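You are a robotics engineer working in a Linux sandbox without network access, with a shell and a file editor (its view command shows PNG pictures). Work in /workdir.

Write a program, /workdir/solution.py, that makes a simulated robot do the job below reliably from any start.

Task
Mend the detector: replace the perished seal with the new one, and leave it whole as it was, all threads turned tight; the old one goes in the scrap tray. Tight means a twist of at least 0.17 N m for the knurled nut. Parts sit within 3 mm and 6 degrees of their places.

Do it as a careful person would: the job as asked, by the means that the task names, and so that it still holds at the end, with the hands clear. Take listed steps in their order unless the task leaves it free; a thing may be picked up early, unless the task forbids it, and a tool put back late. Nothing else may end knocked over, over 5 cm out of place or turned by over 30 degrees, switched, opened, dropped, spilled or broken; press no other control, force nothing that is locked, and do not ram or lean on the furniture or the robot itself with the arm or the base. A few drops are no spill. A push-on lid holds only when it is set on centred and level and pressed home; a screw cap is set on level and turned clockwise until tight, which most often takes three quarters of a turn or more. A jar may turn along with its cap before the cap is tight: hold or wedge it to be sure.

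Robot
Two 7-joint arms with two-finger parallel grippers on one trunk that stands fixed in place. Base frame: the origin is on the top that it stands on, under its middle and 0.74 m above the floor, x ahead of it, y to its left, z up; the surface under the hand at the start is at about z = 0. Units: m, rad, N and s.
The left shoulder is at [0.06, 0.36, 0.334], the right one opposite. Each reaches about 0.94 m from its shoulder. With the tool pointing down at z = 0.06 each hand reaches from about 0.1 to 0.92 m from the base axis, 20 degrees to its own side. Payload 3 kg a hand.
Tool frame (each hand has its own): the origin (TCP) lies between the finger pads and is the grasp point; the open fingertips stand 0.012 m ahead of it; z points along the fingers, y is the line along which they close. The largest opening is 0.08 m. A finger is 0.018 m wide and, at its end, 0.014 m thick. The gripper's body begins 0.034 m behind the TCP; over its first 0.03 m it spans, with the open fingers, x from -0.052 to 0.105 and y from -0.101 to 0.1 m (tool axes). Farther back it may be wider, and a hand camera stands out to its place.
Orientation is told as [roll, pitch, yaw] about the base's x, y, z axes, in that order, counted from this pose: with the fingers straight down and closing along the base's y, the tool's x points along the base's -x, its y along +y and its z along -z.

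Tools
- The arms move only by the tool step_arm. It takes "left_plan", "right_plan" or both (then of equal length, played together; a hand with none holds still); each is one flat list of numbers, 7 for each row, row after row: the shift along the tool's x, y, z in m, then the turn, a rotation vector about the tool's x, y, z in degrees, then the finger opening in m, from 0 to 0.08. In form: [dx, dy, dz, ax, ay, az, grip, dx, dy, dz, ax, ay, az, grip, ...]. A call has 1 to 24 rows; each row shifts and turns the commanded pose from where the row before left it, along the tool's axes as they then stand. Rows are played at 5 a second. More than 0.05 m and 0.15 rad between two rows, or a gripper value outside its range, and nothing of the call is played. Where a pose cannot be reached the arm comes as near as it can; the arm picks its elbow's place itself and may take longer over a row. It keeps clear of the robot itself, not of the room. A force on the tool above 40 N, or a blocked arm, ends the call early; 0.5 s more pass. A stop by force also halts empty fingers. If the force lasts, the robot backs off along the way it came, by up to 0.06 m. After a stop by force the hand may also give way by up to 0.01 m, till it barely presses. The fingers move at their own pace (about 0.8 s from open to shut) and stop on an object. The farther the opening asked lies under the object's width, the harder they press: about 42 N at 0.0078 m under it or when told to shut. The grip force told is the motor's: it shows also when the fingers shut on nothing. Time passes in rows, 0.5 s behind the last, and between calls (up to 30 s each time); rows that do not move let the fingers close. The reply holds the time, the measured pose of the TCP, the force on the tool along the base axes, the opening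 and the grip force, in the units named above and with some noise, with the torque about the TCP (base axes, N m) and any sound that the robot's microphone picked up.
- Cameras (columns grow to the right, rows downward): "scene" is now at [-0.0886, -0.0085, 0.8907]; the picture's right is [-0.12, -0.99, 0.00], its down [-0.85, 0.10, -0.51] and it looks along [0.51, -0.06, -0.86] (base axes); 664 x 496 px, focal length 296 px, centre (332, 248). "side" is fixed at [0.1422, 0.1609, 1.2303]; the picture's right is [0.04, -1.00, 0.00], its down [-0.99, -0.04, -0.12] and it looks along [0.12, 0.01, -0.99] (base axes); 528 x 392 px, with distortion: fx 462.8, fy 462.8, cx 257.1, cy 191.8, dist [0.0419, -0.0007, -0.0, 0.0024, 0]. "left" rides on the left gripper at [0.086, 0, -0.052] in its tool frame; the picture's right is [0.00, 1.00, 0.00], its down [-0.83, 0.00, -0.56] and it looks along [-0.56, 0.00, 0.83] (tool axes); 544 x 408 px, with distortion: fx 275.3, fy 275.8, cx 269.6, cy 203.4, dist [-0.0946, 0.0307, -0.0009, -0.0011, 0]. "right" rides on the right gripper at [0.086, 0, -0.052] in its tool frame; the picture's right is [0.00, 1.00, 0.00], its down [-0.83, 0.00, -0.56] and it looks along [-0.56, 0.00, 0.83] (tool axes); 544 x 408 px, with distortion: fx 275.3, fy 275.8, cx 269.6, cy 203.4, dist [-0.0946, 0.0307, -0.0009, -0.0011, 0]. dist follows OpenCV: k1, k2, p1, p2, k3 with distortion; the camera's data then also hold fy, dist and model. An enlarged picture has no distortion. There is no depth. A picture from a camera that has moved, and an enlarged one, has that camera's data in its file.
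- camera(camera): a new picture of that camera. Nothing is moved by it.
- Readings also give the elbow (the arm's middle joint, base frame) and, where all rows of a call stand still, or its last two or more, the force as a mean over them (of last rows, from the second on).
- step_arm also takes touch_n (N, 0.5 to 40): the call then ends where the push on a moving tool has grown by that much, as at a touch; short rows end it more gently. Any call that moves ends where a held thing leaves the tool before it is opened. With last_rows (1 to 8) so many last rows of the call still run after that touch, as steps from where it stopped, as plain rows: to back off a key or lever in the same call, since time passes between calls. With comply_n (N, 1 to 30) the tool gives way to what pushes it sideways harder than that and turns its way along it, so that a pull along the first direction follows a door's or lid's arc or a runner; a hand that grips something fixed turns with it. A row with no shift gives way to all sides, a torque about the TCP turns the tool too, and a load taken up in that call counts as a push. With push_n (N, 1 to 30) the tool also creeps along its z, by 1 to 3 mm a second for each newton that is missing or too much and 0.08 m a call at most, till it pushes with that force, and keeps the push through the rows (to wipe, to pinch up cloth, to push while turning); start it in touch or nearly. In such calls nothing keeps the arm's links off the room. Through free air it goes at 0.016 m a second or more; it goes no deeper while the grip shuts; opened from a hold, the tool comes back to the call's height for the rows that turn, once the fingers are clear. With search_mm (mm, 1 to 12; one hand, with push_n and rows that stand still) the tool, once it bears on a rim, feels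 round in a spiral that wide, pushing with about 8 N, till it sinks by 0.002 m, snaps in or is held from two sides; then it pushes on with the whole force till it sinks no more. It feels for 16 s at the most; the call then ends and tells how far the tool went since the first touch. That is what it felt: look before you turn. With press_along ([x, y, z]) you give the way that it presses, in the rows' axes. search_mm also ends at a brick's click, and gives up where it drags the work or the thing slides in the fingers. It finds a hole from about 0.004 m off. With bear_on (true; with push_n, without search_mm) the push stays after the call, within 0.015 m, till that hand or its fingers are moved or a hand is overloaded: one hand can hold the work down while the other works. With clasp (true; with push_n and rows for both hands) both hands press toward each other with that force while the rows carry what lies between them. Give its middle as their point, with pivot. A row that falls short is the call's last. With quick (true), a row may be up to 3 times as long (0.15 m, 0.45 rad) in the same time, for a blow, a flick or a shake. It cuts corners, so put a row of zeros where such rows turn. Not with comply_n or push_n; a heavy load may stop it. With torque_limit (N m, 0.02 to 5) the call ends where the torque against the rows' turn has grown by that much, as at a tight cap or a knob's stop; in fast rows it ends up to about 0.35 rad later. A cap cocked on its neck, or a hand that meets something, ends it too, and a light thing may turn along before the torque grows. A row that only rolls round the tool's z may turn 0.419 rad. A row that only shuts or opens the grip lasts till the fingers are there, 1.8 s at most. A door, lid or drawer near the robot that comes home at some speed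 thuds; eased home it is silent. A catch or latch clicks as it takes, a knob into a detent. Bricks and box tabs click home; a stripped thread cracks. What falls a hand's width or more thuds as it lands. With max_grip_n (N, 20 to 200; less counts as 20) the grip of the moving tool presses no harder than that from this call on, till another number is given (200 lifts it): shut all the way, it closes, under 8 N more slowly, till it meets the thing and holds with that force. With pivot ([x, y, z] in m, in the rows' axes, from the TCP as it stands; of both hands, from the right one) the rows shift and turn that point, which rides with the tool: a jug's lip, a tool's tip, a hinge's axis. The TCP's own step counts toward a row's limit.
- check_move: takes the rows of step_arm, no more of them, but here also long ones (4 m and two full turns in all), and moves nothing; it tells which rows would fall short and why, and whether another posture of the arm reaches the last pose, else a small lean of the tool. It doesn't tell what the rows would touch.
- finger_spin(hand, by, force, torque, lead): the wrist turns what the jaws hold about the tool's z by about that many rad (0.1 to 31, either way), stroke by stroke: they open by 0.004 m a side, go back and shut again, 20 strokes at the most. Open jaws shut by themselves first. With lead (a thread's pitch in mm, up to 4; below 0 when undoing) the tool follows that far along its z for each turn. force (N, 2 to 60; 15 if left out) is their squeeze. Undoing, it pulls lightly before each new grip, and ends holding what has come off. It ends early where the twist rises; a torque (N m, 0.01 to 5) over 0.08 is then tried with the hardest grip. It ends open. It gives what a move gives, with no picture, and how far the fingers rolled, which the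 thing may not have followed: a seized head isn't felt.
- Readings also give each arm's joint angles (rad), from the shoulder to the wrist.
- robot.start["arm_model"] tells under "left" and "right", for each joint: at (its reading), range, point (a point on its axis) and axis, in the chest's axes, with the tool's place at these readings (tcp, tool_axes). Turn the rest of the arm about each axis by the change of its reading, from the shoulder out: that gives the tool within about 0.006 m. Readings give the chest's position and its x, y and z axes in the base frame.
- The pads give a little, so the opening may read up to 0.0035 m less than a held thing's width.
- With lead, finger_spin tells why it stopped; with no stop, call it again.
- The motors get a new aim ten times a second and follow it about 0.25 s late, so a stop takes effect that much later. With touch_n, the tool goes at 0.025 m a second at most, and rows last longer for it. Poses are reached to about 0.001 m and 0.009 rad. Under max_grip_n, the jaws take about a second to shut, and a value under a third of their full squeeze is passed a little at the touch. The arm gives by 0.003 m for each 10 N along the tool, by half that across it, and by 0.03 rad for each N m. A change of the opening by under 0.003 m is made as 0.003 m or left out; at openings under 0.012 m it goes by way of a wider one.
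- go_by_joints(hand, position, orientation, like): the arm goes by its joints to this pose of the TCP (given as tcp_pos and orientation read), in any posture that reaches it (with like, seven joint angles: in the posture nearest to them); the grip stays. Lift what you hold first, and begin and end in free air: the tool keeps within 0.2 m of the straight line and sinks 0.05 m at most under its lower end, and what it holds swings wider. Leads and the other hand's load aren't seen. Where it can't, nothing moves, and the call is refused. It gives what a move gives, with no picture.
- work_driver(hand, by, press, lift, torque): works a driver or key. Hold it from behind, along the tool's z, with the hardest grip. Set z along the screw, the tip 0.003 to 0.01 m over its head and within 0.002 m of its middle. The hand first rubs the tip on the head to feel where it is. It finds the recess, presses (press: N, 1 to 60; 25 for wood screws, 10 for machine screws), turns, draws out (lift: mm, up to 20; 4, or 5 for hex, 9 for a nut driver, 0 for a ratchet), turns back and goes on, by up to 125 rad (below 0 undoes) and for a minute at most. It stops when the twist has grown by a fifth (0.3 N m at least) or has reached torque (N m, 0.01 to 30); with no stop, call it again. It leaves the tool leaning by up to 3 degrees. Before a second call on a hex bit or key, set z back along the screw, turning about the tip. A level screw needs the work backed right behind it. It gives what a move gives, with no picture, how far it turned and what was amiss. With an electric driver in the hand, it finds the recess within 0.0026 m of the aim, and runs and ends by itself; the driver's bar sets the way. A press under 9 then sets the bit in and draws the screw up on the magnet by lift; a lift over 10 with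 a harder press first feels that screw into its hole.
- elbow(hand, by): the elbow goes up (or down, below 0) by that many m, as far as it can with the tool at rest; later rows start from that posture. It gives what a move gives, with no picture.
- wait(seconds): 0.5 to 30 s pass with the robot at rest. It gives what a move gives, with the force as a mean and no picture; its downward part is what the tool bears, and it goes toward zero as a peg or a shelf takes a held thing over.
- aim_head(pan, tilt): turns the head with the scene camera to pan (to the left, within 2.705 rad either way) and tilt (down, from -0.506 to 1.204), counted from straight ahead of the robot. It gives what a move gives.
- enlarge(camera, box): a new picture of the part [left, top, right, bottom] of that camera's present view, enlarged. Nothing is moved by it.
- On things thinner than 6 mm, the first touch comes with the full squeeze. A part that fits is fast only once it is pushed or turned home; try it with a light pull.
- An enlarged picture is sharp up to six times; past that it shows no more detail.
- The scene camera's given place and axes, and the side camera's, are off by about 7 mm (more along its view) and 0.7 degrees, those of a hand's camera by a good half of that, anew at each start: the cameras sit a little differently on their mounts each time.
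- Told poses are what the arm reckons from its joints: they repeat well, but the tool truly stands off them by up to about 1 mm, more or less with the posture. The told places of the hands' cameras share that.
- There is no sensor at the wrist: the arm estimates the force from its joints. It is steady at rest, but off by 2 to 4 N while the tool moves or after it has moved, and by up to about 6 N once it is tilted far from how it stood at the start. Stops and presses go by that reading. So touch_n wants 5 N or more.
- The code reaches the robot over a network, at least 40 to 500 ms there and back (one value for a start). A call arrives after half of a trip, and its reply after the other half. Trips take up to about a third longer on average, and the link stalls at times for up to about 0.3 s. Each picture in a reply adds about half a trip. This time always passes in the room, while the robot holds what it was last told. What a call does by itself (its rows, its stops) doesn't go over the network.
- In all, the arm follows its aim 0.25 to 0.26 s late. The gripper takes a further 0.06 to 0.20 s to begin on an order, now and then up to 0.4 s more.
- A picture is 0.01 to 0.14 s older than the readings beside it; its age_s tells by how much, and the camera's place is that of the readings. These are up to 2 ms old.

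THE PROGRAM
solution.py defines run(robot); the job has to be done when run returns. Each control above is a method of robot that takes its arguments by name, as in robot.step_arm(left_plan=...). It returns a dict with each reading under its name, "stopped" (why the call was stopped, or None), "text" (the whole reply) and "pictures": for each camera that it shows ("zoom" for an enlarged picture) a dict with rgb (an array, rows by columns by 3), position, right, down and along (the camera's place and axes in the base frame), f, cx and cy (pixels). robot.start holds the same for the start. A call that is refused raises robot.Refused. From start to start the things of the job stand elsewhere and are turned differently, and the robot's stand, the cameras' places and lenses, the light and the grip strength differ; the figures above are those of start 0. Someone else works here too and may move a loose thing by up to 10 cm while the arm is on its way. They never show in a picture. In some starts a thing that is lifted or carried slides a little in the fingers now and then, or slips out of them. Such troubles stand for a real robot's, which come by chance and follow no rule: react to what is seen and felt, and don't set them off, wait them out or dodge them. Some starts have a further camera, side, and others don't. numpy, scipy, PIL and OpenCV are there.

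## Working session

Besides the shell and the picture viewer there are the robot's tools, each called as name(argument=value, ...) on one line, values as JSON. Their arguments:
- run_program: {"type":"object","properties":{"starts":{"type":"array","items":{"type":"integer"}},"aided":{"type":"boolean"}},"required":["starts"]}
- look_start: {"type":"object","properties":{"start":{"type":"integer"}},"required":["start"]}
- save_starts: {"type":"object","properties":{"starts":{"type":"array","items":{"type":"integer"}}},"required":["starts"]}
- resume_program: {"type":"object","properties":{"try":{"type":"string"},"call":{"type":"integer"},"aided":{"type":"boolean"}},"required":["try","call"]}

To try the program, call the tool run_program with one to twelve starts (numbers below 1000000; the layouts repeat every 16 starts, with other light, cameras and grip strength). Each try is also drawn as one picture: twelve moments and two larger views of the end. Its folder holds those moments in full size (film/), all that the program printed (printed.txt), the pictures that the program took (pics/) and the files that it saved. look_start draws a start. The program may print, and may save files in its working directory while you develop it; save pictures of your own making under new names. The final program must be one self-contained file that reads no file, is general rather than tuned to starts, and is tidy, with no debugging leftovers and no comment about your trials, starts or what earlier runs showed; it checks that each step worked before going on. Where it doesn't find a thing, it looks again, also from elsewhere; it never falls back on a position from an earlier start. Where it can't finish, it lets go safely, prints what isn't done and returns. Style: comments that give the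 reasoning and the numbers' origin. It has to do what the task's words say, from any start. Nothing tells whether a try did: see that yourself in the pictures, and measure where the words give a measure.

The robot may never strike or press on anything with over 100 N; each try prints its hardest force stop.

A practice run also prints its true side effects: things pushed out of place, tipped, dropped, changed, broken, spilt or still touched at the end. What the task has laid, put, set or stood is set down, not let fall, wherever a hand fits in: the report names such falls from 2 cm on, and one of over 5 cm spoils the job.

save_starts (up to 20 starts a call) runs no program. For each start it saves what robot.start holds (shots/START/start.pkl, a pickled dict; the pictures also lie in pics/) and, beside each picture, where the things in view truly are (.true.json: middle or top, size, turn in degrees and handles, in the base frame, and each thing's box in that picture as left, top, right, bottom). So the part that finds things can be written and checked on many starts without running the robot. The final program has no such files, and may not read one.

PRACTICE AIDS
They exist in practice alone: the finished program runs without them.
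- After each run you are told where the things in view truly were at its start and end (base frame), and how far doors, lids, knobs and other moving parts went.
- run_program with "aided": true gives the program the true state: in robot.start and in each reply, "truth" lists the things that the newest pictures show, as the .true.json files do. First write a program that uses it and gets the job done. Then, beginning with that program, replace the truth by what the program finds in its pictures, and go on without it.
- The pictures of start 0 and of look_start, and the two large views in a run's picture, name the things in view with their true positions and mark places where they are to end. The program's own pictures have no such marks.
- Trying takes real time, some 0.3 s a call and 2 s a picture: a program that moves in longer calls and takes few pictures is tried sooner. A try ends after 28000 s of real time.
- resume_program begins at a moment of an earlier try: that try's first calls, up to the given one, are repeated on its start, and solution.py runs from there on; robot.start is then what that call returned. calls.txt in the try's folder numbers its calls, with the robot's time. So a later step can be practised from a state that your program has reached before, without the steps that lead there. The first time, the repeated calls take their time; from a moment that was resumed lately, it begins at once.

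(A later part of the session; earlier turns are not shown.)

```bash
cd /workdir; sed -n 1,500p src/d_job.py
```

```text
# --------------------------------------------------------------------------- the job

HIGH = 0.31             # from here the hand's camera sees the work and all round it
ABOVE = 0.215           # the TCP where the fingertips clear the whole detector by 0.018
HOVER = 0.045           # the TCP over a thing's top for a close look, as in the calibration
STROKE = 110.0          # the most a finger can sweep round a nut without meeting the boss
PITCH = 0.001           # of the thread
THREAD = 0.006          # how far a nut runs; above that it rests loose on the stud's plain tip
NUT_FREE = 0.033        # jaws 4 mm off the nut a side, so that they never drag it back
TIGHT = 0.19            # N m: the 0.17 that is asked, and the spread of the robot's estimate
ON_FLOAT = 0.049        # the jaws read 0.040 on the bare spigot, 0.051 on a seal round it or the float
SIDEWAYS = 74.0         # the hand's pitch at the perished seal: any steeper, the palm meets the float
ASLANT = (-15.0, 25.0, 42.0)    # pitches at a thing that is too near another for the upright hand
LEANING = 45.0          # its pitch when it lays that seal down: any flatter, the palm meets the tray
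TIPPING = (-22.0, 48.0)  # the pitches at which the camera's bar and the palm just clear the table


def grasp_pose(kind, place, yaw, pitch=0.0):
    """The hand round a thing at this place. A leaning finger's corner is 0.015 under the TCP."""
    return Pose(place + max(kind.hold_z, 0.0165 if abs(pitch) > 5 else 0) * UP, yaw, pitch)


def scrap_pose(place, yaw):
    """The leaning hand as it lays the perished seal here. That hangs aslant, ahead of the
    TCP and down to 0.028 under it."""
    return Pose(place + 0.008 * heading(yaw) + 0.028 * UP, yaw, LEANING)


@dataclass
class Hold:
    """A part in the fingers, and how it was when they shut on it."""
    thing: Thing
    pose: Pose
    width: float


class Job:
    def __init__(self, robot):
        self.robot, self.hand, self.top = robot, Hand(robot), Top()
        self.mounts = {"right": np.zeros(6), "scene": np.zeros(6)}
        self.shifts = {"right": np.zeros(3), "scene": np.zeros(3)}
        self.tables = {}
        self.scene = None
        self.hold = None
        self.retries = 0        # of the present step
        self.kept_free = np.zeros((0, 3))
        self.detector = Thing("detector", DETECTOR)
        self.nuts = [Thing("knurled nut", NUT), Thing("knurled nut", NUT)]
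        self.head, self.tube = Thing("vent head", HEAD), Thing("sight tube", TUBE)
        self.old_seal, self.new_seal = Thing("perished seal", OLD_SEAL), Thing("new seal", NEW_SEAL)
        self.tray = Thing("scrap tray", TRAY)
        self.things = []        # those whose places are known

    def others(self, *left_out):
        return [t for t in self.things if t not in left_out and not (self.hold and t is self.hold.thing)]

    # ------------------------------------------------------------------ looking

    def look(self, camera="right", at=None, half=0.0):
        """A picture: the whole view, or enlarged on a ball of this radius round a place."""
        lens = self.robot.start["pictures"][camera]
        rows, columns = lens["rgb"].shape[:2]
        box, pose = [0, 0, columns, rows], self.hand.pose
        if at is not None:
            if camera == "right":       # the camera's place on the hand, from the description
                offset = (at - pose.place) @ pose.axes - [0.086, 0, -0.052]
                local = np.array([[0, 1, 0], [-0.83, 0, -0.56], [-0.56, 0, 0.83]]) @ offset
            else:
                local = self.scene.axes @ (at - self.scene.place)
            middle = np.array([lens["cx"], lens["cy"]]) + lens["f"] * local[:2] / local[2]
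            size = np.array([columns, rows]) * np.clip(2 * half * lens["f"] / local[2] / rows, 0.2, 1)
            corner = np.clip(middle - size / 2, 0, [columns, rows] - size)
            box = [int(v) for v in (*corner, *(corner + size))]
        view = View(self.robot.enlarge(camera=camera, box=box)["pictures"]["zoom"], self.tables.get(camera))
        view.set_mount(self.mounts[camera], self.shifts[camera])
        if camera == "right":
            for piece in finger_points(self.hand.width, 1) + finger_points(self.hand.width, -1):
                view.hide(piece @ pose.axes.T + pose.place)
        if view.table is None:
            view.learn_table()
            self.tables[camera] = view.table
        return view

    def look_over_table(self, pan=0.0, tilt=1.1):
        self.robot.aim_head(pan=pan, tilt=tilt)
        self.scene = self.look("scene")
        return self.look("scene", Top.CENTRE, 0.42)

    def candidates(self, view, thing, near, reach):
        """Where this picture may show the thing, leaving out the lines of sight that meet another."""
        # The base plate makes half a tray, but so does a tray that a held seal hides.
        least = 0.8 if thing.kind is TRAY and self.hold is None else 0.4
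        others = self.others(thing, self.old_seal if thing is self.tray else self.tray)

        def in_the_clear(seen):
            top = seen.place + seen.kind.face_z * UP
            sight = np.linspace(top, view.place, 200)
            return all(thing_gap(sight, other).min() > 0 for other in others)

        found = [c for c in view.spot(thing.kind, near, reach) if c.score > least and in_the_clear(c)]
        # The perished seal has almost the table's colour, so its edges must show as well.
        return [c for c in found if thing.kind is not OLD_SEAL or view.refine(c).score > 0.5]

    def notice_moves(self):
        """Follow the loose things that someone has moved; True if there were any. A thing
        counts as moved if its place shows bare table and its like stands near by."""
        view, moved = self.look(), False
        for thing in self.others(self.detector):
            if thing.place[2] > 0:
                continue
            found = self.candidates(view, thing, thing.place, 0.13)
            nearest = min(found, key=lambda c: apart(c.place, thing.place), default=None)
            if nearest is None or apart(nearest.place, thing.place) < 0.015:
                continue
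            face = thing.face_points()
            face = face[thing_gap(face, nearest) > 0.004]
            note("moved?", thing.name, thing.place, nearest.place, nearest.score, len(face) and view.share("table", face))
            if len(face) and view.share("table", face) > 0.7:
                self.put_at(thing, nearest)
                moved = True
        return moved

    def put_at(self, thing, seen):
        if thing is self.tray and self.old_seal.place[2] == TRAY_FLOOR:
            self.old_seal.place = self.old_seal.place + seen.place - thing.place
        # The head looks the same both ways round: take it to have turned the least.
        thing.yaw = nearest_angle(seen.yaw, thing.yaw, 180) if thing is self.head else seen.yaw
        thing.place, thing.kind = seen.place, seen.kind

    def close_look(self, thing):
        """From over where the thing should be, measure where it is; False if not there."""
        for _ in range(3):
            top, pose = thing.place + thing.kind.height * UP, self.hand.pose
            if self.room(top[None], thing, self.tray) <= 0.005:
                return False            # something else stands there
            if apart(pose.place, top) > 0.004 or abs(pose.pitch) > 5:
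                pose = self.come_over(lambda: self.best_grasp(thing))
                top = thing.place + thing.kind.height * UP
            # Leaning back, the camera hangs lower and would see the top too flat.
            self.hand.go(pose.at(top[2] + HOVER * (2 if pose.pitch < -5 else 1)), step=0.03)
            view = self.look(at=top, half=thing.kind.radius + 0.035)
            refine = view.refine_nut if thing in self.nuts else view.refine
            found = [refine(seen) for seen in self.candidates(view, thing, thing.place, 0.05)]
            note("close", thing.name, thing.place, [(f.place, f.yaw, f.score, "OVER" if f.kind is NUT_OVER else "SIDE" if f.kind is NUT_ON_SIDE else "") for f in sorted(found, key=lambda f: -f.score)[:3]])
            best = max(found, key=lambda f: f.score, default=None)
            if best is None or best.score < 0.35:
                return False
            off = apart(best.place, thing.place)
            self.put_at(thing, best)
            if off < 0.008:
                return True
        return False

    def search(self, thing, check):
        """Look for a thing from above its last place, then from all over the table, and
        run the check on each likely place until one holds."""
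        last = thing.place.copy()
        stations = [last] + [np.array([x, y, 0]) for x, y in
                             ((0.3, 0.1), (0.3, -0.15), (0.45, -0.1), (0.45, 0.1), (0.25, 0.3))]
        tried = []
        for station in filter(self.top.inland, stations):
            for side in (-90, 90):
                pose = Pose(at_height(station, HIGH), easy_yaw(station) + side)
                if not self.hand.can_reach([self.hand.pose.at(HIGH), pose]):
                    continue
                self.travel(pose)
                found = self.candidates(self.look(), thing, station, 0.4)
                found += self.candidates(self.look_over_table(), thing, Top.CENTRE, 0.5)
                note("search", thing.name, [(f.place, f.score) for f in found])
                for guess in sorted(found, key=lambda c: apart(c.place, last) - c.score)[:3]:
                    if any(apart(guess.place, place) < 0.015 for place in tried):
                        continue
                    tried.append(guess.place)
                    self.put_at(thing, guess)
                    confirmed = False
                    try:
                        with contextlib.suppress(OutOfReach):
                            confirmed = check(thing)
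                    finally:
                        if not confirmed:
                            thing.place = last
                    if confirmed:
                        return
        raise Trouble(f"the {thing.name} is not to be found")

    def wary_look(self, thing):
        """A close look at a guessed place. The leaflet's pictures pass for things, and it
        overhangs bare table: so look from straight above first, and feel the way down."""
        pose = self.best_grasp(thing)
        self.travel(pose.at(HIGH))
        return (bool(self.candidates(self.look(), thing, thing.place, 0.03))
                and not self.hand.feel(pose.at(thing.kind.height + 2 * HOVER), touch=10)
                and self.close_look(thing))

    def find(self, thing):
        """Measure where a loose thing is. One that has fallen may be anywhere, even on its seat."""
        with contextlib.suppress(OutOfReach):
            if self.close_look(thing):
                return
        if self.sits(thing, 0.5, 0.012):
            thing.place = thing.home
            raise Trouble(f"the {thing.name} has fallen onto the detector")
        self.search(thing, self.wary_look)

    def off_home(self, thing, least=0.3):
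        """How far from its place in the detector a part seems to stand, and whether it shows
        well there. The view is slanted, so a part that stands too high seems to stand aside."""
        view = self.look(at=thing.home + thing.kind.face_z * UP, half=thing.kind.radius + 0.02)
        seen = view.refine(Thing(thing.name, thing.kind, thing.home, self.detector.yaw))
        share = view.share(thing.kind.colour, seen.face_points())
        note("sits", thing.name, (seen.place - thing.home) * 1000, seen.yaw - self.detector.yaw, seen.score, share)
        return seen.place - thing.home, seen.score > least and share > 0.3

    def sits(self, thing, least=0.3, within=0.003):
        """Whether a look from above shows the part at its place in the detector."""
        pose = self.hand.pose
        self.travel(pose.at(ABOVE) if apart(pose.place, thing.home) < 0.004
                    else Pose(at_height(thing.home, ABOVE), self.detector.yaw))
        offset, shows = self.off_home(thing, least)
        return shows and np.linalg.norm(offset) < within

    def survey(self):
        """Find the detector, calibrate the hand's camera on it and map the table."""
        self.things = []
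        for pan, tilt in ((0.0, 1.1), (0.5, 1.0), (-0.5, 1.0), (0.0, 0.8)):
            found = [c for c in self.look_over_table(pan, tilt).spot(DETECTOR, Top.CENTRE, 0.5) if c.score > 0.5]
            if found:
                break
        else:
            raise Trouble("the detector is not to be found")
        rough = found[0]
        rough.yaw = nearest_angle(rough.yaw, easy_yaw(rough.place), 180)
        park_left_arm(self.robot, rough.place)
        scene = self.look_over_table(pan, tilt)
        seen_from_head = scene.refine(rough)

        over = Pose(at_height(rough.place, HIGH), rough.yaw - 90)
        self.hand.go(over.at(max(HIGH, self.hand.pose.place[2])))
        self.hand.go(over)
        wide = [self.look()]
        found = wide[0].spot(DETECTOR, rough.place, 0.05)
        if not found:
            raise Trouble("the hand's camera does not see the detector")
        rough.place = found[0].place
        nuts = rough.place + (NUT.seat + NUT.height) * UP
        close = [self.look(at=nuts, half=0.05)]
        for z, side in ((0.218, -90), (0.218, -35), (0.218, 35), (0.218, 90), (HIGH, 90)):
            self.hand.go(Pose(at_height(rough.place, z), rough.yaw + side))
            close.append(self.look(at=nuts, half=0.055))
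        wide.append(self.look())
        self.mounts["right"], centre, yaw, misfit = calibrate(close, rough)
        note("calib", self.mounts["right"] * 1000, centre, yaw, misfit)
        if misfit > 2:
            raise Trouble("the pictures of the detector do not agree")
        self.set_detector(centre, yaw)
        # The head camera is off by much the same shift all over the table.
        self.shifts["scene"] += centre - seen_from_head.place
        for view, camera in ((scene, "scene"), (wide[0], "right"), (wide[1], "right")):
            view.set_mount(self.mounts[camera], self.shifts[camera])
            self.top.add(view)

        self.things = [self.detector, self.head, self.tube, self.old_seal, *self.nuts]
        self.top.measure(self.things)
        for thing in (self.new_seal, self.tray):
            found = [c for view in (scene, *wide) for c in self.candidates(view, thing, Top.CENTRE, 0.5)]
            if found:
                self.put_at(thing, max(found, key=lambda c: c.score))
            else:
                thing.place = centre.copy()
                self.search(thing, lambda _: True)
            self.things.append(thing)
            note("found", thing.name, thing.place, thing.yaw)
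        self.top.measure(self.things)

    def set_detector(self, centre, yaw):
        self.detector.place, self.detector.yaw, self.head.yaw = centre, yaw, yaw
        for part, along in ((self.nuts[0], -STUD), (self.nuts[1], STUD), (self.head, 0),
                            (self.tube, 0), (self.old_seal, 0)):
            part.place = part.home = centre + along * heading(yaw) + part.kind.seat * UP
        self.new_seal.home = self.old_seal.home

    # ----------------------------------------------------------------- planning

    def room(self, points, *left_out):
        """The least distance from these points (last two axes) to anything on the table."""
        gaps = [thing_gap(points, t) for t in self.others(*left_out)] + [self.top.gap(points) + 0.005]
        return np.min(gaps, axis=0).min(axis=-1)

    def first_in_reach(self, poses, what, way=lambda pose: [pose.at(ABOVE)]):
        start = self.hand.pose
        for pose in poses[:40]:
            if self.hand.can_reach([start.at(max(ABOVE, start.place[2])), *way(pose), pose]):
                return pose
        raise OutOfReach(f"{what} is out of reach")

    def best_grasp(self, thing, tip=False):
        """The grasp with room enough round the hand and the least turning. The hand leans
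        only to get at a thing in a tight place, or to tip a fallen nut towards its hub."""
        kind, easy = thing.kind, easy_yaw(thing.place)
        yaws = (easy + np.arange(-135, 136, 15) if kind.round or kind is HEAD_BY_BOSS
                else nearest_angle(thing.yaw, easy) + np.array([0, -180, 180]))
        choices = []
        for yaw in yaws[abs(yaws - easy) < 140]:
            flipped = not kind.round and abs(nearest_angle(yaw, thing.yaw) - thing.yaw) > 90
            for pitch in ((0, *ASLANT) if not tip else TIPPING if kind.round else [TIPPING[int(flipped)]]):
                pose = grasp_pose(kind, thing.place, yaw, pitch)
                room = self.room(hand_points(pose, kind.opening), thing, self.tray if thing.kind.radius < 0.02 else None)
                if room > 0.001:
                    choices.append((min(room, 0.025) - 2e-5 * abs(yaw - self.hand.aim.yaw)
                                    - 0.017 * (pitch != 0) - 0.018 * (flipped and kind is HEAD), pose))
        return self.first_in_reach([pose for _, pose in sorted(choices, key=lambda c: -c[0])], f"the {thing.name}")

    def between_studs(self, z):
        """The upright hand over the float. Its palm and camera bar pass the studs only at
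        32 to 50 degrees off their line."""
        side = 39 if self.hand.aim.yaw > self.detector.yaw + 5 else -39
        return Pose(at_height(self.detector.place, z), self.detector.yaw + side)

    def laying_pose(self, place, yaw):
        """The pose in which the held thing just stands on this place."""
        kind, pitch = self.hold.thing.kind, self.hold.pose.pitch
        if kind is OLD_SEAL:
            return scrap_pose(place, yaw)
        pitch = min((0, *ASLANT, *TIPPING), key=lambda planned: abs(planned - pitch))
        if pitch in TIPPING:
            pitch = sum(TIPPING) - pitch    # tipped by 70 degrees, a nut falls the other 20
        return grasp_pose(kind, place, yaw, pitch)

    def parking_pose(self):
        """Where to stand the held thing: near the detector, out of the way of later steps."""
        kind = self.hold.thing.kind
        spots = grid(self.detector.place, 0.45, 0.025, 0).reshape(-1, 3)
        # A fallen nut needs room all round for the leaning hand that is to tip it.
        spots = spots[self.room(spots[:, None]) > (0.12 if kind in FALLEN else kind.radius + 0.025)]
        free = np.array([block_gap(self.kept_free, s, 0, 0, 0, kind.radius, kind.height).min() for s in spots])
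        # Close to its shoulder or the trunk the arm is cramped; past the detector it leans over it.
        from_shoulder = np.linalg.norm(spots - SHOULDER, axis=1)
        cost = (np.linalg.norm(spots - self.detector.place, axis=1) + 20 * np.maximum(0.03 - free, 0)
                + 0.3 * ~self.top.inland(spots)
                + 2 * np.maximum(0.33 - from_shoulder, 0) + 3 * np.maximum(0.15 - spots[:, 0], 0)
                + 2 * np.maximum(from_shoulder - apart(self.detector.place, SHOULDER), 0))
        choices = []
        for i in np.argsort(cost)[:80]:
            for side in (0, -30, 30, -60, 60, -90, 90):
                pose = self.laying_pose(spots[i], easy_yaw(spots[i]) + side)
                tight = max(0.03 - self.room(hand_points(pose, kind.opening)), 0)
                choices.append((cost[i] + 10 * tight + 3e-4 * abs(pose.yaw - self.hand.aim.yaw), pose))
        return self.first_in_reach([pose for _, pose in sorted(choices, key=lambda c: c[0])], "every free place")

    def sideways_grasp(self):
        """The nearly level grasp of the seal on its seat. The hand comes in 38 degrees off
        the studs' line, where the fingers pass on both sides of one stud, and stays 0.012
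        short of the axis, since its palm meets that stud at 0.010."""
        poses = []
        for way in self.detector.yaw + np.array([38, -38, 142, -142]):
            place = at_height(self.detector.place - 0.012 * heading(way), 0.0552)
            poses += [Pose(place, nearest_angle(way - 180, easy_yaw(place)), SIDEWAYS)]

        def worth(pose):
            room = self.room(hand_points(pose, OLD_SEAL.opening), *[t for t in self.things if t is not self.tray])
            # The wrist likes the fingers to point 30 degrees left of the line from the shoulder,
            # or more; further right, its fifth joint comes to its end.
            return min(room, 0.012) - 5e-5 * ((pose.yaw + 195 - easy_yaw(pose.place)) % 360)

        return self.first_in_reach(sorted(poses, key=worth, reverse=True), "the perished seal",
                                   lambda pose: [self.upright(pose), pose.at(0.225)])

    @staticmethod
    def upright(pose):
        """The pose over the studs from which the hand tilts to this one: tilting uses up
        some of the last joint's range."""
        yaw = pose.yaw + np.clip(easy_yaw(pose.place) - pose.yaw, -70, 70)
        return Pose(at_height(pose.place, 0.225), yaw)

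    def tray_pose(self):
        """Where the hand lays the seal in the tray, along one of the tray's sides."""
        yaws = nearest_angle(self.tray.yaw, self.hand.aim.yaw, 90) + np.arange(-180, 181, 90)
        poses = [scrap_pose(at_height(self.tray.place, TRAY_FLOOR), yaw) for yaw in yaws]

        def worth(pose):
            return (min(self.room(hand_points(pose, 0.058), self.tray), 0.02)
                    - 3e-5 * abs(pose.yaw - self.hand.aim.yaw))

        return self.first_in_reach(sorted(poses, key=worth, reverse=True), "the scrap tray")

    def keep_room(self):
        """Note where the hand will be for the seals, so that nothing is parked there."""
        tray = [scrap_pose(self.tray.place, self.tray.yaw + turn) for turn in (0, 90, 180, 270)]
        self.kept_free = np.concatenate(
            [hand_points(self.sideways_grasp(), 0.08), hand_points(self.best_grasp(self.new_seal), 0.08)]
            + [hand_points(pose, 0.06) for pose in tray])

    # ----------------------------------------------------------------- handling

    def travel(self, goal):
        """Go up, across and down to a pose, no higher than it takes to clear everything."""
        start = self.hand.pose

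        def gaps(pose):
            points = hand_points(pose, self.hand.opening)
            if self.hold:
                kind = self.hold.thing.kind
                foot = circle(kind.radius, -kind.hold_z - 0.005, count=12)[:, 0] + pose.place
                points = np.concatenate([points, foot])
            return np.array([min(thing_gap(points, t).min() for t in self.others()), self.top.gap(points).min()])

        if apart(start.place, goal.place) > 0.01 or abs(start.angles - goal.angles).max() > 5:
            lowest = max(start.place[2], goal.place[2])
            for z in np.arange(lowest, max(lowest, CEILING) + 0.001, 0.01):
                way = np.array([gaps(p) for p in [start.at(z)] + start.at(z).towards(goal.at(z), 0.015, 10)])
                # Things that are only guessed to be tall may stand as near as at the ends.
                if way[:, 0].min() > 0.014 and way[:, 1].min() >= min(0.015, way[0, 1], way[-1, 1]):
                    break
            if z > start.place[2] + 0.002:
                self.hand.go(start.at(z))
            if z > goal.place[2] + 0.002:
                self.hand.go(goal.at(z))
        self.hand.go(goal, step=0.03)

    def come_over(self, plan):
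        """Go high over a planned pose and look round; plan anew if things have been moved."""
        for _ in range(3):
            pose = plan()
            self.travel(pose.at(ABOVE + 0.01))
            if not self.notice_moves():
                break
        return pose

    def holds(self, kind):
        least = kind.width - (0.012 if kind.soft else 0.003)
        return self.hand.grips and least < self.hand.width < kind.width + 0.003

    def slide_in_hand(self):
        """How far the held part has slid down in the fingers, to about a millimetre."""
        kind, pose = self.hold.thing.kind, self.hand.pose
        view = self.look(at=pose.place, half=kind.radius + 0.015)
        view.open[:] = 1                # the fingers are beside the part, not in front of it
        offsets, score = view.fit(kind.edges, pose.place - (kind.hold_z + 0.003) * UP, pose.axes @ DOWNWARD,
                                  [0, 0, 0.008, 0, 0, 0])
        note("depth", self.hold.thing.name, 3 - offsets[2] * 1000, score)
        return 0.003 - offsets[2] if score > 0.25 else 0.0

    def take_hold(self, thing):
        if not self.holds(thing.kind):
            raise Trouble(f"the fingers did not get the {thing.name}")
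        self.hold = Hold(thing, self.hand.pose, self.hand.width)

    def check_hold(self):
        """After a slip the jaws may shut on something else, such as the tube's gasket alone."""
        kind = self.hold.thing.kind
        if not self.holds(kind) or not kind.soft and abs(self.hand.width - self.hold.width) > 0.001:
            raise Slipped(f"the {self.hold.thing.name} has slipped")

    def grasp(self, thing, pose):
        """From above: down round the thing, shut on it and lift it off what it stands on."""
        hand, kind = self.hand, thing.kind
        over = pose.at(thing.place[2] + kind.height + 0.02)
        hand.opening = kind.opening
        self.travel(over.at(np.clip(hand.pose.place[2], over.place[2], over.place[2] + 0.025)))
        hand.settle(over)
        # A part that has fallen back may hang high on the detector: then the palm meets it.
        if hand.feel(pose) > 0.003 and not thing.on_detector:
            raise Trouble(f"the fingers met something on the way down to the {thing.name}")
        hand.shut_on(kind)
        self.take_hold(thing)
        if hand.feel(pose.at(hand.pose.place[2] + 0.035), touch=15) > 0.003:
            raise Slipped(f"the {thing.name} does not come up")
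        self.check_hold()

    def let_go(self, place, opening=None):
        thing, self.hold = self.hold.thing, None
        self.hand.jaws(opening or thing.kind.opening)
        thing.place, thing.yaw = place, self.hand.pose.yaw

    def lower(self, pose):
        """Bring the held part straight down until it bears, slowly over the last 8 mm;
        gives how far that is above the pose."""
        if not self.hand.feel(pose.raised(0.008)):
            self.hand.go(pose.raised(-0.005), step=0.0012, touch=6)
            if self.hand.pose.place[2] > pose.place[2] + 0.002:
                self.hand.feel(pose.raised(-0.005), step=0.0012)
        note("above", self.hold.thing.name, self.hand.pose.place[2] - pose.place[2])
        return self.hand.pose.place[2] - pose.place[2]

    def park(self):
        """Stand the held part on a free place."""
        thing, pose = self.hold.thing, self.come_over(self.parking_pose)
        note("park", thing.name, pose.place, pose.yaw)
        self.hand.go(pose.raised(0.04), step=0.03)
        self.check_hold()
        if self.lower(pose) > 0.016:
            raise Trouble(f"the {thing.name} met something on its way to the table")
        self.let_go(at_height(pose.place, 0))
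        if thing is self.head:
            thing.kind = HEAD
        self.hand.go(pose.at(thing.kind.height + HOVER), step=0.02)

    def put_on(self, pose, feel_from):
        """Carry the held part over its pose on the detector and lower it until it bears there."""
```

```bash
cd /workdir; sed -n 501,976p src/d_job.py
```

```text
        hand, thing = self.hand, self.hold.thing
        self.travel(pose.at(max(ABOVE, STUD_TOP + thing.kind.hold_z + 0.02)))
        self.check_hold()
        pose = pose.raised(self.slide_in_hand())
        hand.settle(pose.raised(feel_from))
        if self.lower(pose) > 0.003:
            hand.feel_in()
        self.check_hold()
        note("seated", thing.name, hand.pose.place - pose.place)
        return hand.pose.place[2] < pose.place[2] + 0.004

    def recover(self, trouble):
        """After a trouble: put back what has slipped, rise and take an easy posture."""
        hand = self.hand
        if self.hold and (isinstance(trouble, Slipped) or not self.holds(self.hold.thing.kind)):
            thing, taken, here = self.hold.thing, self.hold.pose, hand.pose
            in_place = apart(here.place, taken.place) < 0.005
            if in_place and hand.grips and here.pitch < SIDEWAYS - 5:
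                with contextlib.suppress(Slipped):
                    hand.feel(taken, step=0.002)
            if in_place or not hand.grips:
                # It has fallen straight down: onto its seat if over that, else to the table.
                over_home = apart(here.place, thing.home) < 0.016
                self.let_go(thing.place if in_place else thing.home if over_home else at_height(here.place, 0))
        if self.hold is None and hand.grips:
            hand.jaws(min(hand.width + 0.015, 0.08))
        with contextlib.suppress(OutOfReach):   # as high as the arm gets
            if hand.pose.place[2] < ABOVE and hand.feel(hand.pose.at(ABOVE), touch=15):
                raise Trouble("the hand is caught")
            hand.go(hand.pose.at(CEILING))
        hand.unwind()

    # --------------------------------------------------------------------- nuts

    def round_nut(self, nut, z):
        """Bring the open jaws down round a nut on its stud, square to the head's boss."""
        hand, pose = self.hand, Pose(at_height(nut.home, z), self.detector.yaw)
        hand.opening = NUT.opening
        self.travel(pose.at(ABOVE))
        hand.settle(pose.at(0.195))
        if hand.feel(pose) > 0.002:
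            raise Trouble("the fingers met something on the way down to a nut")
        hand.opening = NUT_FREE
        return pose

    def aside(self, pose, angle):
        return Pose(pose.place, self.detector.yaw + angle)

    def leave_nut(self, pose):
        """Turn square again before rising: aslant, the palm may reach under the other shoulder."""
        self.hand.go(pose)
        self.hand.go(pose.at(ABOVE), step=0.02)

    def feel_studs(self):
        """The camera is off by 1 to 2 mm, too much for turning a nut. Jaws that shut on a
        fixed nut draw the hand to its middle: twice, crosswise, that gives its place to 0.2 mm."""
        studs = []
        for nut in self.nuts[::-1]:
            pose, across, distances = self.round_nut(nut, NUT.seat + NUT.hold_z + 0.001), [], []
            for angle in (45, -45):
                self.hand.go(self.aside(pose, angle))
                self.hand.shut_on(NUT)
                if not self.holds(NUT):
                    raise Trouble("a nut is not where it was seen")
                across.append(self.hand.pose.axes[:2, 1])
                distances.append(across[-1] @ self.hand.pose.place[:2])
                self.hand.jaws(NUT_FREE)
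            studs.insert(0, at_height(np.linalg.solve(across, distances), 0))
            self.leave_nut(pose)
        centre, line = (studs[0] + studs[1]) / 2, studs[1] - studs[0]
        note("felt", centre * 1000, np.linalg.norm(line) * 1000, np.degrees(np.arctan2(line[1], line[0])))
        if abs(np.linalg.norm(line) - 2 * STUD) > 0.002 or apart(centre, self.detector.place) > 0.005:
            raise Trouble("the studs do not feel to be where they were seen")
        self.shifts["right"] += centre - self.detector.place
        self.set_detector(centre, nearest_angle(np.degrees(np.arctan2(line[1], line[0])), self.detector.yaw))
        self.keep_room()

    def spin_nut(self, way, strokes, lead=PITCH, shut=NUT.shut):
        """Strokes of grip, turn, open and turn back (way 1 undoes), following the thread."""
        self.hand.twist(strokes * [(shut, way * STROKE, way * lead * STROKE / 360),
                                   (NUT_FREE, -way * STROKE, 0)])

    def unscrew(self, nut):
        """Run a nut off its thread and lift it; a light pull tells whether it is free."""
        hand = self.hand
        pose = self.round_nut(nut, nut.place[2] + NUT.hold_z)
        hand.go(self.aside(pose, -STROKE / 2))
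        hand.shut_on(NUT)
        if not self.holds(NUT):
            nut.place = at_height(nut.place, 0)
            raise Trouble("a nut is no longer on its stud")
        loose = nut.home + THREAD * UP
        if nut.place[2] < loose[2]:
            self.spin_nut(1, 1, shut=0.0)       # the hardest grip breaks it loose
            self.spin_nut(1, round(THREAD / PITCH * 360 / STROKE) - 1)
        nut.place = loose
        for _ in range(8):
            hand.go(Pose(loose + NUT.hold_z * UP, self.detector.yaw - STROKE / 2))
            self.spin_nut(1, 1, lead=0)
            hand.twist([(NUT.shut, STROKE, 0)])
            self.take_hold(nut)
            if not hand.feel(self.hold.pose.raised(0.012), step=0.002, touch=8):
                hand.go(hand.pose.at(ABOVE), step=0.005, touch=15)
                return self.check_hold()
            note("still on")
            hand.go(self.hold.pose, step=0.002, touch=7)
            self.let_go(loose, NUT_FREE)
        raise Trouble("a nut does not come off")

    def screw_on(self, nut):
        """Set the held nut on its stud and run it down to a turn short of the head, which
        would tilt if one nut were tight before the other is on."""
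        hand, loose = self.hand, nut.home + THREAD * UP
        if not self.put_on(grasp_pose(NUT, loose, self.detector.yaw + STROKE / 2), 0.016):
            # A nut that cannot be lifted again has caught the thread, wherever the hand is.
            if not hand.feel(hand.pose.raised(0.012), step=0.002, touch=8):
                raise Trouble("a nut does not go onto its stud")
        hand.twist([(NUT.shut, -STROKE, 0)])
        self.let_go(nut.home, NUT_FREE)
        hand.go(Pose(loose + NUT.hold_z * UP, self.detector.yaw + STROKE / 2))
        self.spin_nut(-1, 17)

    def run_down(self, nut):
        """Turn a nut the rest of the way onto the head, where the twist rises from nothing.
        Slowly, since pads that skid fast over the knurl jolt the hand."""
        pose = self.round_nut(nut, NUT.seat + NUT.hold_z)
        for _ in range(12):
            self.hand.go(self.aside(pose, STROKE / 2))
            self.hand.twist([(NUT.shut, -STROKE, 0)], pace=5)
            twist = self.hand.let_twist_go(NUT_FREE)
            note("snug", twist)
            if twist > 0.06:
                break
        self.leave_nut(pose)

    def tighten(self, nut):
        """Turn a nut with the hardest grip until the pads skid, then measure the twist that
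        it holds. That rises and falls with each rib of the knurl, so try at several angles."""
        hand = self.hand
        self.fit(nut)
        for _ in range(4):
            pose = self.round_nut(nut, NUT.seat + NUT.hold_z)
            hand.go(self.aside(pose, 50))
            hand.twist([(0.0, -100, 0), (NUT_FREE, 100, 0)], pace=6)
            for _ in range(8):
                hand.twist([(0.0, -12, 0)], pace=4)
                twist = hand.let_twist_go(NUT_FREE)
                note("twist", twist)
                if twist >= TIGHT:
                    break
            self.leave_nut(pose)
            if twist >= TIGHT and self.sits(nut):
                return
            self.run_down(nut)
        raise Trouble("a nut does not get tight")

    # -------------------------------------------------------------------- steps

    def seat_pose(self, thing):
        """The hand round the head or the tube in the whole detector."""
        if thing is self.tube:
            return self.between_studs(TUBE.seat + TUBE.hold_z)
        return grasp_pose(HEAD, thing.home, self.detector.yaw)

    def take_off(self, thing):
        """Take a part off the detector and see that it stands upright on the table."""
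        if thing is self.head and not self.hold:
            thing.kind = HEAD_BY_BOSS if self.retries and not thing.on_detector else HEAD
        if thing.on_detector and not self.hold:
            if thing in self.nuts:
                self.unscrew(thing)
            else:
                try:
                    self.grasp(thing, self.seat_pose(thing))
                except Trouble:
                    if not self.hold and not self.hand.grips and self.hand.opening == thing.kind.shut:
                        thing.place = at_height(thing.place, 0)
                    raise
        for _ in range(6):
            if self.hold:
                self.park()
            self.find(thing)
            pose = self.best_grasp(thing)
            if thing.kind in FALLEN:
                with contextlib.suppress(OutOfReach):   # then it is first moved as it lies
                    pose = self.best_grasp(thing, tip=True)
            elif pose.pitch == 0 and thing.kind is not HEAD_BY_BOSS:
                return pose
            self.grasp(thing, pose)
        raise Trouble(f"the {thing.name} cannot be stood upright in a free place")

    def fit(self, thing):
        """Put a part in its place and see that it sits there. One that sits badly goes back
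        to the table for a fresh grasp."""
        if thing.on_detector and not self.hold and self.sits(thing):
            return
        self.grasp(thing, self.take_off(thing))
        if thing in self.nuts:
            self.screw_on(thing)
        else:
            # The descent is felt from just over the studs: the palm's for the tube, the plate's for the head.
            if not self.put_on(self.seat_pose(thing), 0.06 if thing is self.tube else 0.033):
                raise Trouble(f"the {thing.name} does not go home")
            self.let_go(thing.home)
        if not self.sits(thing):
            raise Trouble(f"the {thing.name} does not sit at its place")

    def clear_way(self, points):
        """Stand elsewhere what is loose on the table and near these points of the hand."""
        self.kept_free = np.concatenate([self.kept_free, points])
        for thing in self.others(self.detector, self.tray):
            if not thing.on_detector and thing_gap(points, thing).min() < 0.01:
                note("in the way", thing.name)
                self.grasp(thing, self.take_off(thing))
                self.take_off(thing)

    def come_down_over_float(self, pose):
        """Go down with the upright hand, past the studs' tops and on to this pose."""
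        hand = self.hand
        self.travel(pose.at(ABOVE))
        hand.settle(pose.at(0.195))
        blocked = hand.feel(pose.at(0.135))
        if self.hold:
            self.check_hold()
        if blocked or hand.feel(pose.at(max(0.085, pose.place[2])), step=0.003):
            raise Trouble("the hand met something on the way down to the seal's seat")
        hand.go(pose, step=0.002)

    def stud_side(self, pose):
        """Whether the studs' line is turned anticlockwise (1) or clockwise (-1) from the hand."""
        return np.sign(nearest_angle(self.detector.yaw, pose.yaw, 180) - pose.yaw)

    def pluck_old_seal(self):
        """A seal that has fallen back may hang aslant on the float's dome. The upright hand
        gets it there, closing the same way as the one that lost it; the dome passes between."""
        hand = self.hand
        pose = Pose(at_height(self.detector.place, 0.092),
                    self.detector.yaw - 39 * self.stud_side(self.sideways_grasp()))
        hand.opening = OLD_SEAL.opening
        self.come_down_over_float(pose)
        hand.jaws(0.044)                # any further, a seal that gives way would pinch the float
        if hand.width > ON_FLOAT:
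            hand.shut_on(OLD_SEAL)
        note("pluck", hand.width)
        hand.go(pose.at(0.135), step=0.002)
        hand.shut_on(OLD_SEAL)
        hand.go(pose.at(ABOVE), step=0.01)
        if hand.grips:
            self.hold = Hold(self.old_seal, pose, hand.width)

    def shut_on_old_seal(self, pose):
        """Come down to this pose and shut; False, with the jaws open again, if it is not there."""
        hand = self.hand
        # Stopped 0.0045 short, the fingers' lower edges still overlap the seal by 0.003.
        if hand.feel(pose, step=0.002) > 0.0045:
            raise Trouble("the hand met something on the way down to the perished seal")
        hand.shut_on(OLD_SEAL)
        if hand.width > ON_FLOAT:
            return True
        hand.jaws(OLD_SEAL.opening)
        return False

    def tip_old_seal(self, grasp):
        """On its seat the seal is to be had only by the pads' lower corners. It may drop out
        of those when it leaves the float, for it goes oval at once and sinks by some mm. So
        draw it back and lean it on the spigot's rim, which is 0.017 high. True if it was moved."""
        hand = self.hand
        for count in range(3):
            # Seen from here, a leaning seal seems 0.007 off its place.
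            if np.linalg.norm(self.off_home(self.old_seal)[0]) > 0.004 or not self.shut_on_old_seal(grasp):
                return count > 0
            up = grasp.at(hand.pose.place[2] + 0.021)
            if hand.feel(up, step=0.004, touch=15):
                raise Trouble("the perished seal does not come up")
            back = up.moved(0.005 * heading(up.yaw))
            hand.go(back)
            hand.go(back.raised(-0.003))
            hand.jaws(OLD_SEAL.opening)
        return True

    def draw_old_seal(self, grasp):
        """With the fingers round the near stud, get hold of the seal and take it off the float."""
        hand = self.hand
        if self.tip_old_seal(grasp):
            pose = grasp.moved(0.0015 * heading(grasp.yaw))
        else:
            # It has fallen back and may lean any way. Further round, the palm lets the tips get
            # 0.004 deeper, but there a finger's shank would press the stud as the seal goes oval.
            yaw = grasp.yaw - 9 * self.stud_side(grasp)
            pose = Pose(at_height(self.detector.place + 0.008 * heading(yaw), grasp.place[2]), yaw, SIDEWAYS)
            hand.go(pose.at(0.075), step=0.002)
        if not any(self.shut_on_old_seal(pose.raised(rise)) for rise in (0.002, 0.008)):
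            self.old_seal.place = at_height(self.old_seal.place, 0)
            raise Trouble("the perished seal is no longer on its seat")
        self.hold = Hold(self.old_seal, hand.pose, hand.width)
        if (hand.feel(pose.at(0.075), step=0.004, touch=15)
                or hand.feel(grasp.at(0.09), step=0.004, touch=15) or hand.width < ON_FLOAT):
            raise Slipped("the perished seal does not come up")
        hand.feel(grasp.at(0.13), step=0.002, touch=15)
        self.check_hold()

    def lift_old_seal(self):
        hand = self.hand
        if self.retries and not self.sits(self.old_seal, 0.5):
            self.pluck_old_seal()
            if self.hold:
                return
        self.come_over(lambda: self.upright(self.sideways_grasp()))
        grasp = self.sideways_grasp()
        self.clear_way(hand_points(grasp, OLD_SEAL.opening))
        hand.opening = OLD_SEAL.opening
        self.travel(self.upright(grasp))
        note("sideways", grasp.place, grasp.yaw)
        hand.go(grasp.at(0.225))
        hand.settle(grasp.at(0.195))
        if hand.feel(grasp.at(0.075)):
            raise Trouble("the hand met something on the way down between the studs")
        self.draw_old_seal(grasp)
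        hand.go(grasp.at(0.225), step=0.01)

    def see_tray(self, tray):
        view = self.look()
        found = [view.refine(c) for c in self.candidates(view, tray, tray.place, 0.15)]
        note("tray", tray.place, [(f.place, f.yaw, f.score) for f in found])
        if found:
            self.put_at(tray, found[0])
        return bool(found)

    def come_over_tray(self):
        """Bring the leaning hand over the tray, where a look from close by shows it."""
        for _ in range(3):
            pose, expected = self.come_over(self.tray_pose), self.tray.place
            self.hand.go(pose.at(0.13), step=0.03)
            if not self.see_tray(self.tray):
                self.search(self.tray, self.see_tray)
            elif apart(self.tray.place, expected) < 0.012:
                return
        raise Trouble("the scrap tray is not where it was seen")

    def old_seal_in_tray(self):
        """Whether the seal is to be seen with the tray's floor all round it."""
        view = self.look()
        found = [view.refine(c) for c in view.spot(OLD_SEAL, self.tray.place, 0.12, TRAY_FLOOR)]
        note("in tray", [(f.place, f.score, view.share("grey", circle(0.035, 0)[:, 0] + f.place)) for f in found])
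        found = [f for f in found if f.score > 0.4 and view.share("grey", circle(0.035, 0)[:, 0] + f.place) > 0.5]
        self.old_seal.place = found[0].place if found else at_height(self.old_seal.place, 0)
        return bool(found)

    def scrap_old_seal(self):
        hand, seal = self.hand, self.old_seal
        if self.hold and self.hold.thing is not seal:
            self.take_off(self.hold.thing)
        if not self.hold and seal.on_detector:
            self.lift_old_seal()
        elif not self.hold:             # it has slipped on the way, maybe into the tray
            self.come_over_tray()
            if not self.old_seal_in_tray():
                self.grasp(seal, self.take_off(seal))
        if self.hold:
            self.check_hold()
            self.come_over_tray()
            pose = self.tray_pose()
            self.travel(pose.at(0.13))
            hand.go(pose.raised(0.028), step=0.02)
            self.check_hold()
            if hand.feel(pose, step=0.003) > 0.01:
                raise Trouble("the hand met something on the way down to the tray")
            self.let_go(at_height(self.tray.place, TRAY_FLOOR), 0.058)
            hand.go(pose.at(0.13), step=0.02)
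            if not self.old_seal_in_tray():
                raise Trouble("the perished seal is not to be seen in the tray")
        # The hand is righted over the detector: near its own shoulder the arm has no room for it.
        self.travel(Pose(at_height(self.detector.place, 0.24), easy_yaw(self.detector.place) - 45))

    def slip_on_new_seal(self):
        """The palm meets the float at 0.070, with the seal 0.003 past the spigot's rim. From
        there the spigot guides it the last 0.015."""
        hand, pose = self.hand, self.between_studs(0.0712)
        self.come_down_over_float(pose)
        if hand.pose.place[2] > pose.place[2] + 0.0005 and hand.width > ON_FLOAT:
            # With under 1 mm of play, its near or far side may rest on the rim: sway that off.
            with contextlib.suppress(Trouble):
                for sway in (-0.003, 0.003, 0):
                    hand.go(pose.moved(sway * heading(pose.yaw)), step=0.001, touch=10)
        self.let_go(self.new_seal.home, 0.06)
        hand.go(pose.at(ABOVE), step=0.02)

    def lift_new_seal(self):
        """A seal that leans by over 18 degrees is wedged on the spigot's rim, and has to be
        taken level again. The fingers miss its low side, so they may have to close the other way."""
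        hand, first = self.hand, self.between_studs(0.0712)
        for pose in (first, Pose(first.place, 2 * self.detector.yaw - first.yaw)):
            hand.opening = 0.06
            self.come_down_over_float(pose)
            hand.shut_on(NEW_SEAL)
            note("free", hand.width)
            if hand.width > ON_FLOAT:
                self.hold = Hold(self.new_seal, pose, hand.width)
                if hand.feel(pose.at(0.135), step=0.003, touch=15):
                    raise Slipped("the new seal does not come up")
                return
            hand.jaws(0.06)
            hand.go(pose.at(ABOVE), step=0.02)

    def fit_new_seal(self):
        """A seal that is round the spigot will do, even 0.005 high: the tube presses it home."""
        seal = self.new_seal
        for _ in range(4):
            if self.hold or not seal.on_detector:
                self.grasp(seal, self.take_off(seal))
                self.slip_on_new_seal()
            if self.sits(seal):
                return
            if not self.sits(seal, 0, 0.012):
                seal.place = at_height(seal.home, 0)
                raise Trouble("the new seal is not on the float")
            self.lift_new_seal()
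        raise Trouble("the new seal does not lie on its seat")

    def finish(self):
        if not self.sits(self.head):
            raise Trouble("the vent head does not sit at its place")
        self.hand.go(self.hand.pose.at(HIGH), step=0.03)

    def steps(self):
        first, second = self.nuts
        return [("finding the things", self.survey),
                ("feeling for the studs", self.feel_studs),
                ("first nut off", lambda: self.take_off(first)),
                ("second nut off", lambda: self.take_off(second)),
                ("vent head off", lambda: self.take_off(self.head)),
                ("sight tube off", lambda: self.take_off(self.tube)),
                ("perished seal into the scrap tray", self.scrap_old_seal),
                ("new seal on", self.fit_new_seal),
                ("sight tube on", lambda: self.fit(self.tube)),
                ("vent head on", lambda: self.fit(self.head)),
                ("second nut on", lambda: self.fit(second)),
                ("first nut on", lambda: self.fit(first)),
                ("first nut snug", lambda: self.run_down(first)),
                ("second nut snug", lambda: self.run_down(second)),
                ("second nut tight", lambda: self.tighten(second)),
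                ("first nut tight", lambda: self.tighten(first)),
                ("last look", self.finish)]

    def attempt(self, what, step):
        """Run a step, and again from where things then are if it goes wrong."""
        for self.retries in range(5):
            try:
                note("STEP", what)
                step()
                return True
            except (Trouble, self.robot.Refused) as trouble:
                print(f"{what}: {trouble}")
                note("TROUBLE", trouble)
                self.look()
                with contextlib.suppress(Trouble, self.robot.Refused):
                    self.recover(trouble)
        return False

    def give_up(self):
        """Set down what is held and keep the hand clear."""
        with contextlib.suppress(Trouble, self.robot.Refused):
            if self.hold:
                self.park()
            self.hand.go(self.hand.pose.at(HIGH), step=0.02, touch=15)


def run(robot):
    job = Job(robot)
    steps = job.steps()
    for index, (what, step) in enumerate(steps):
        if not job.attempt(what, step):
            job.give_up()
            print("Not done:", ", ".join(later for later, _ in steps[index:]))
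            return
    print("Done: the new seal is in, the perished one in the scrap tray, and both nuts are tight.")
```

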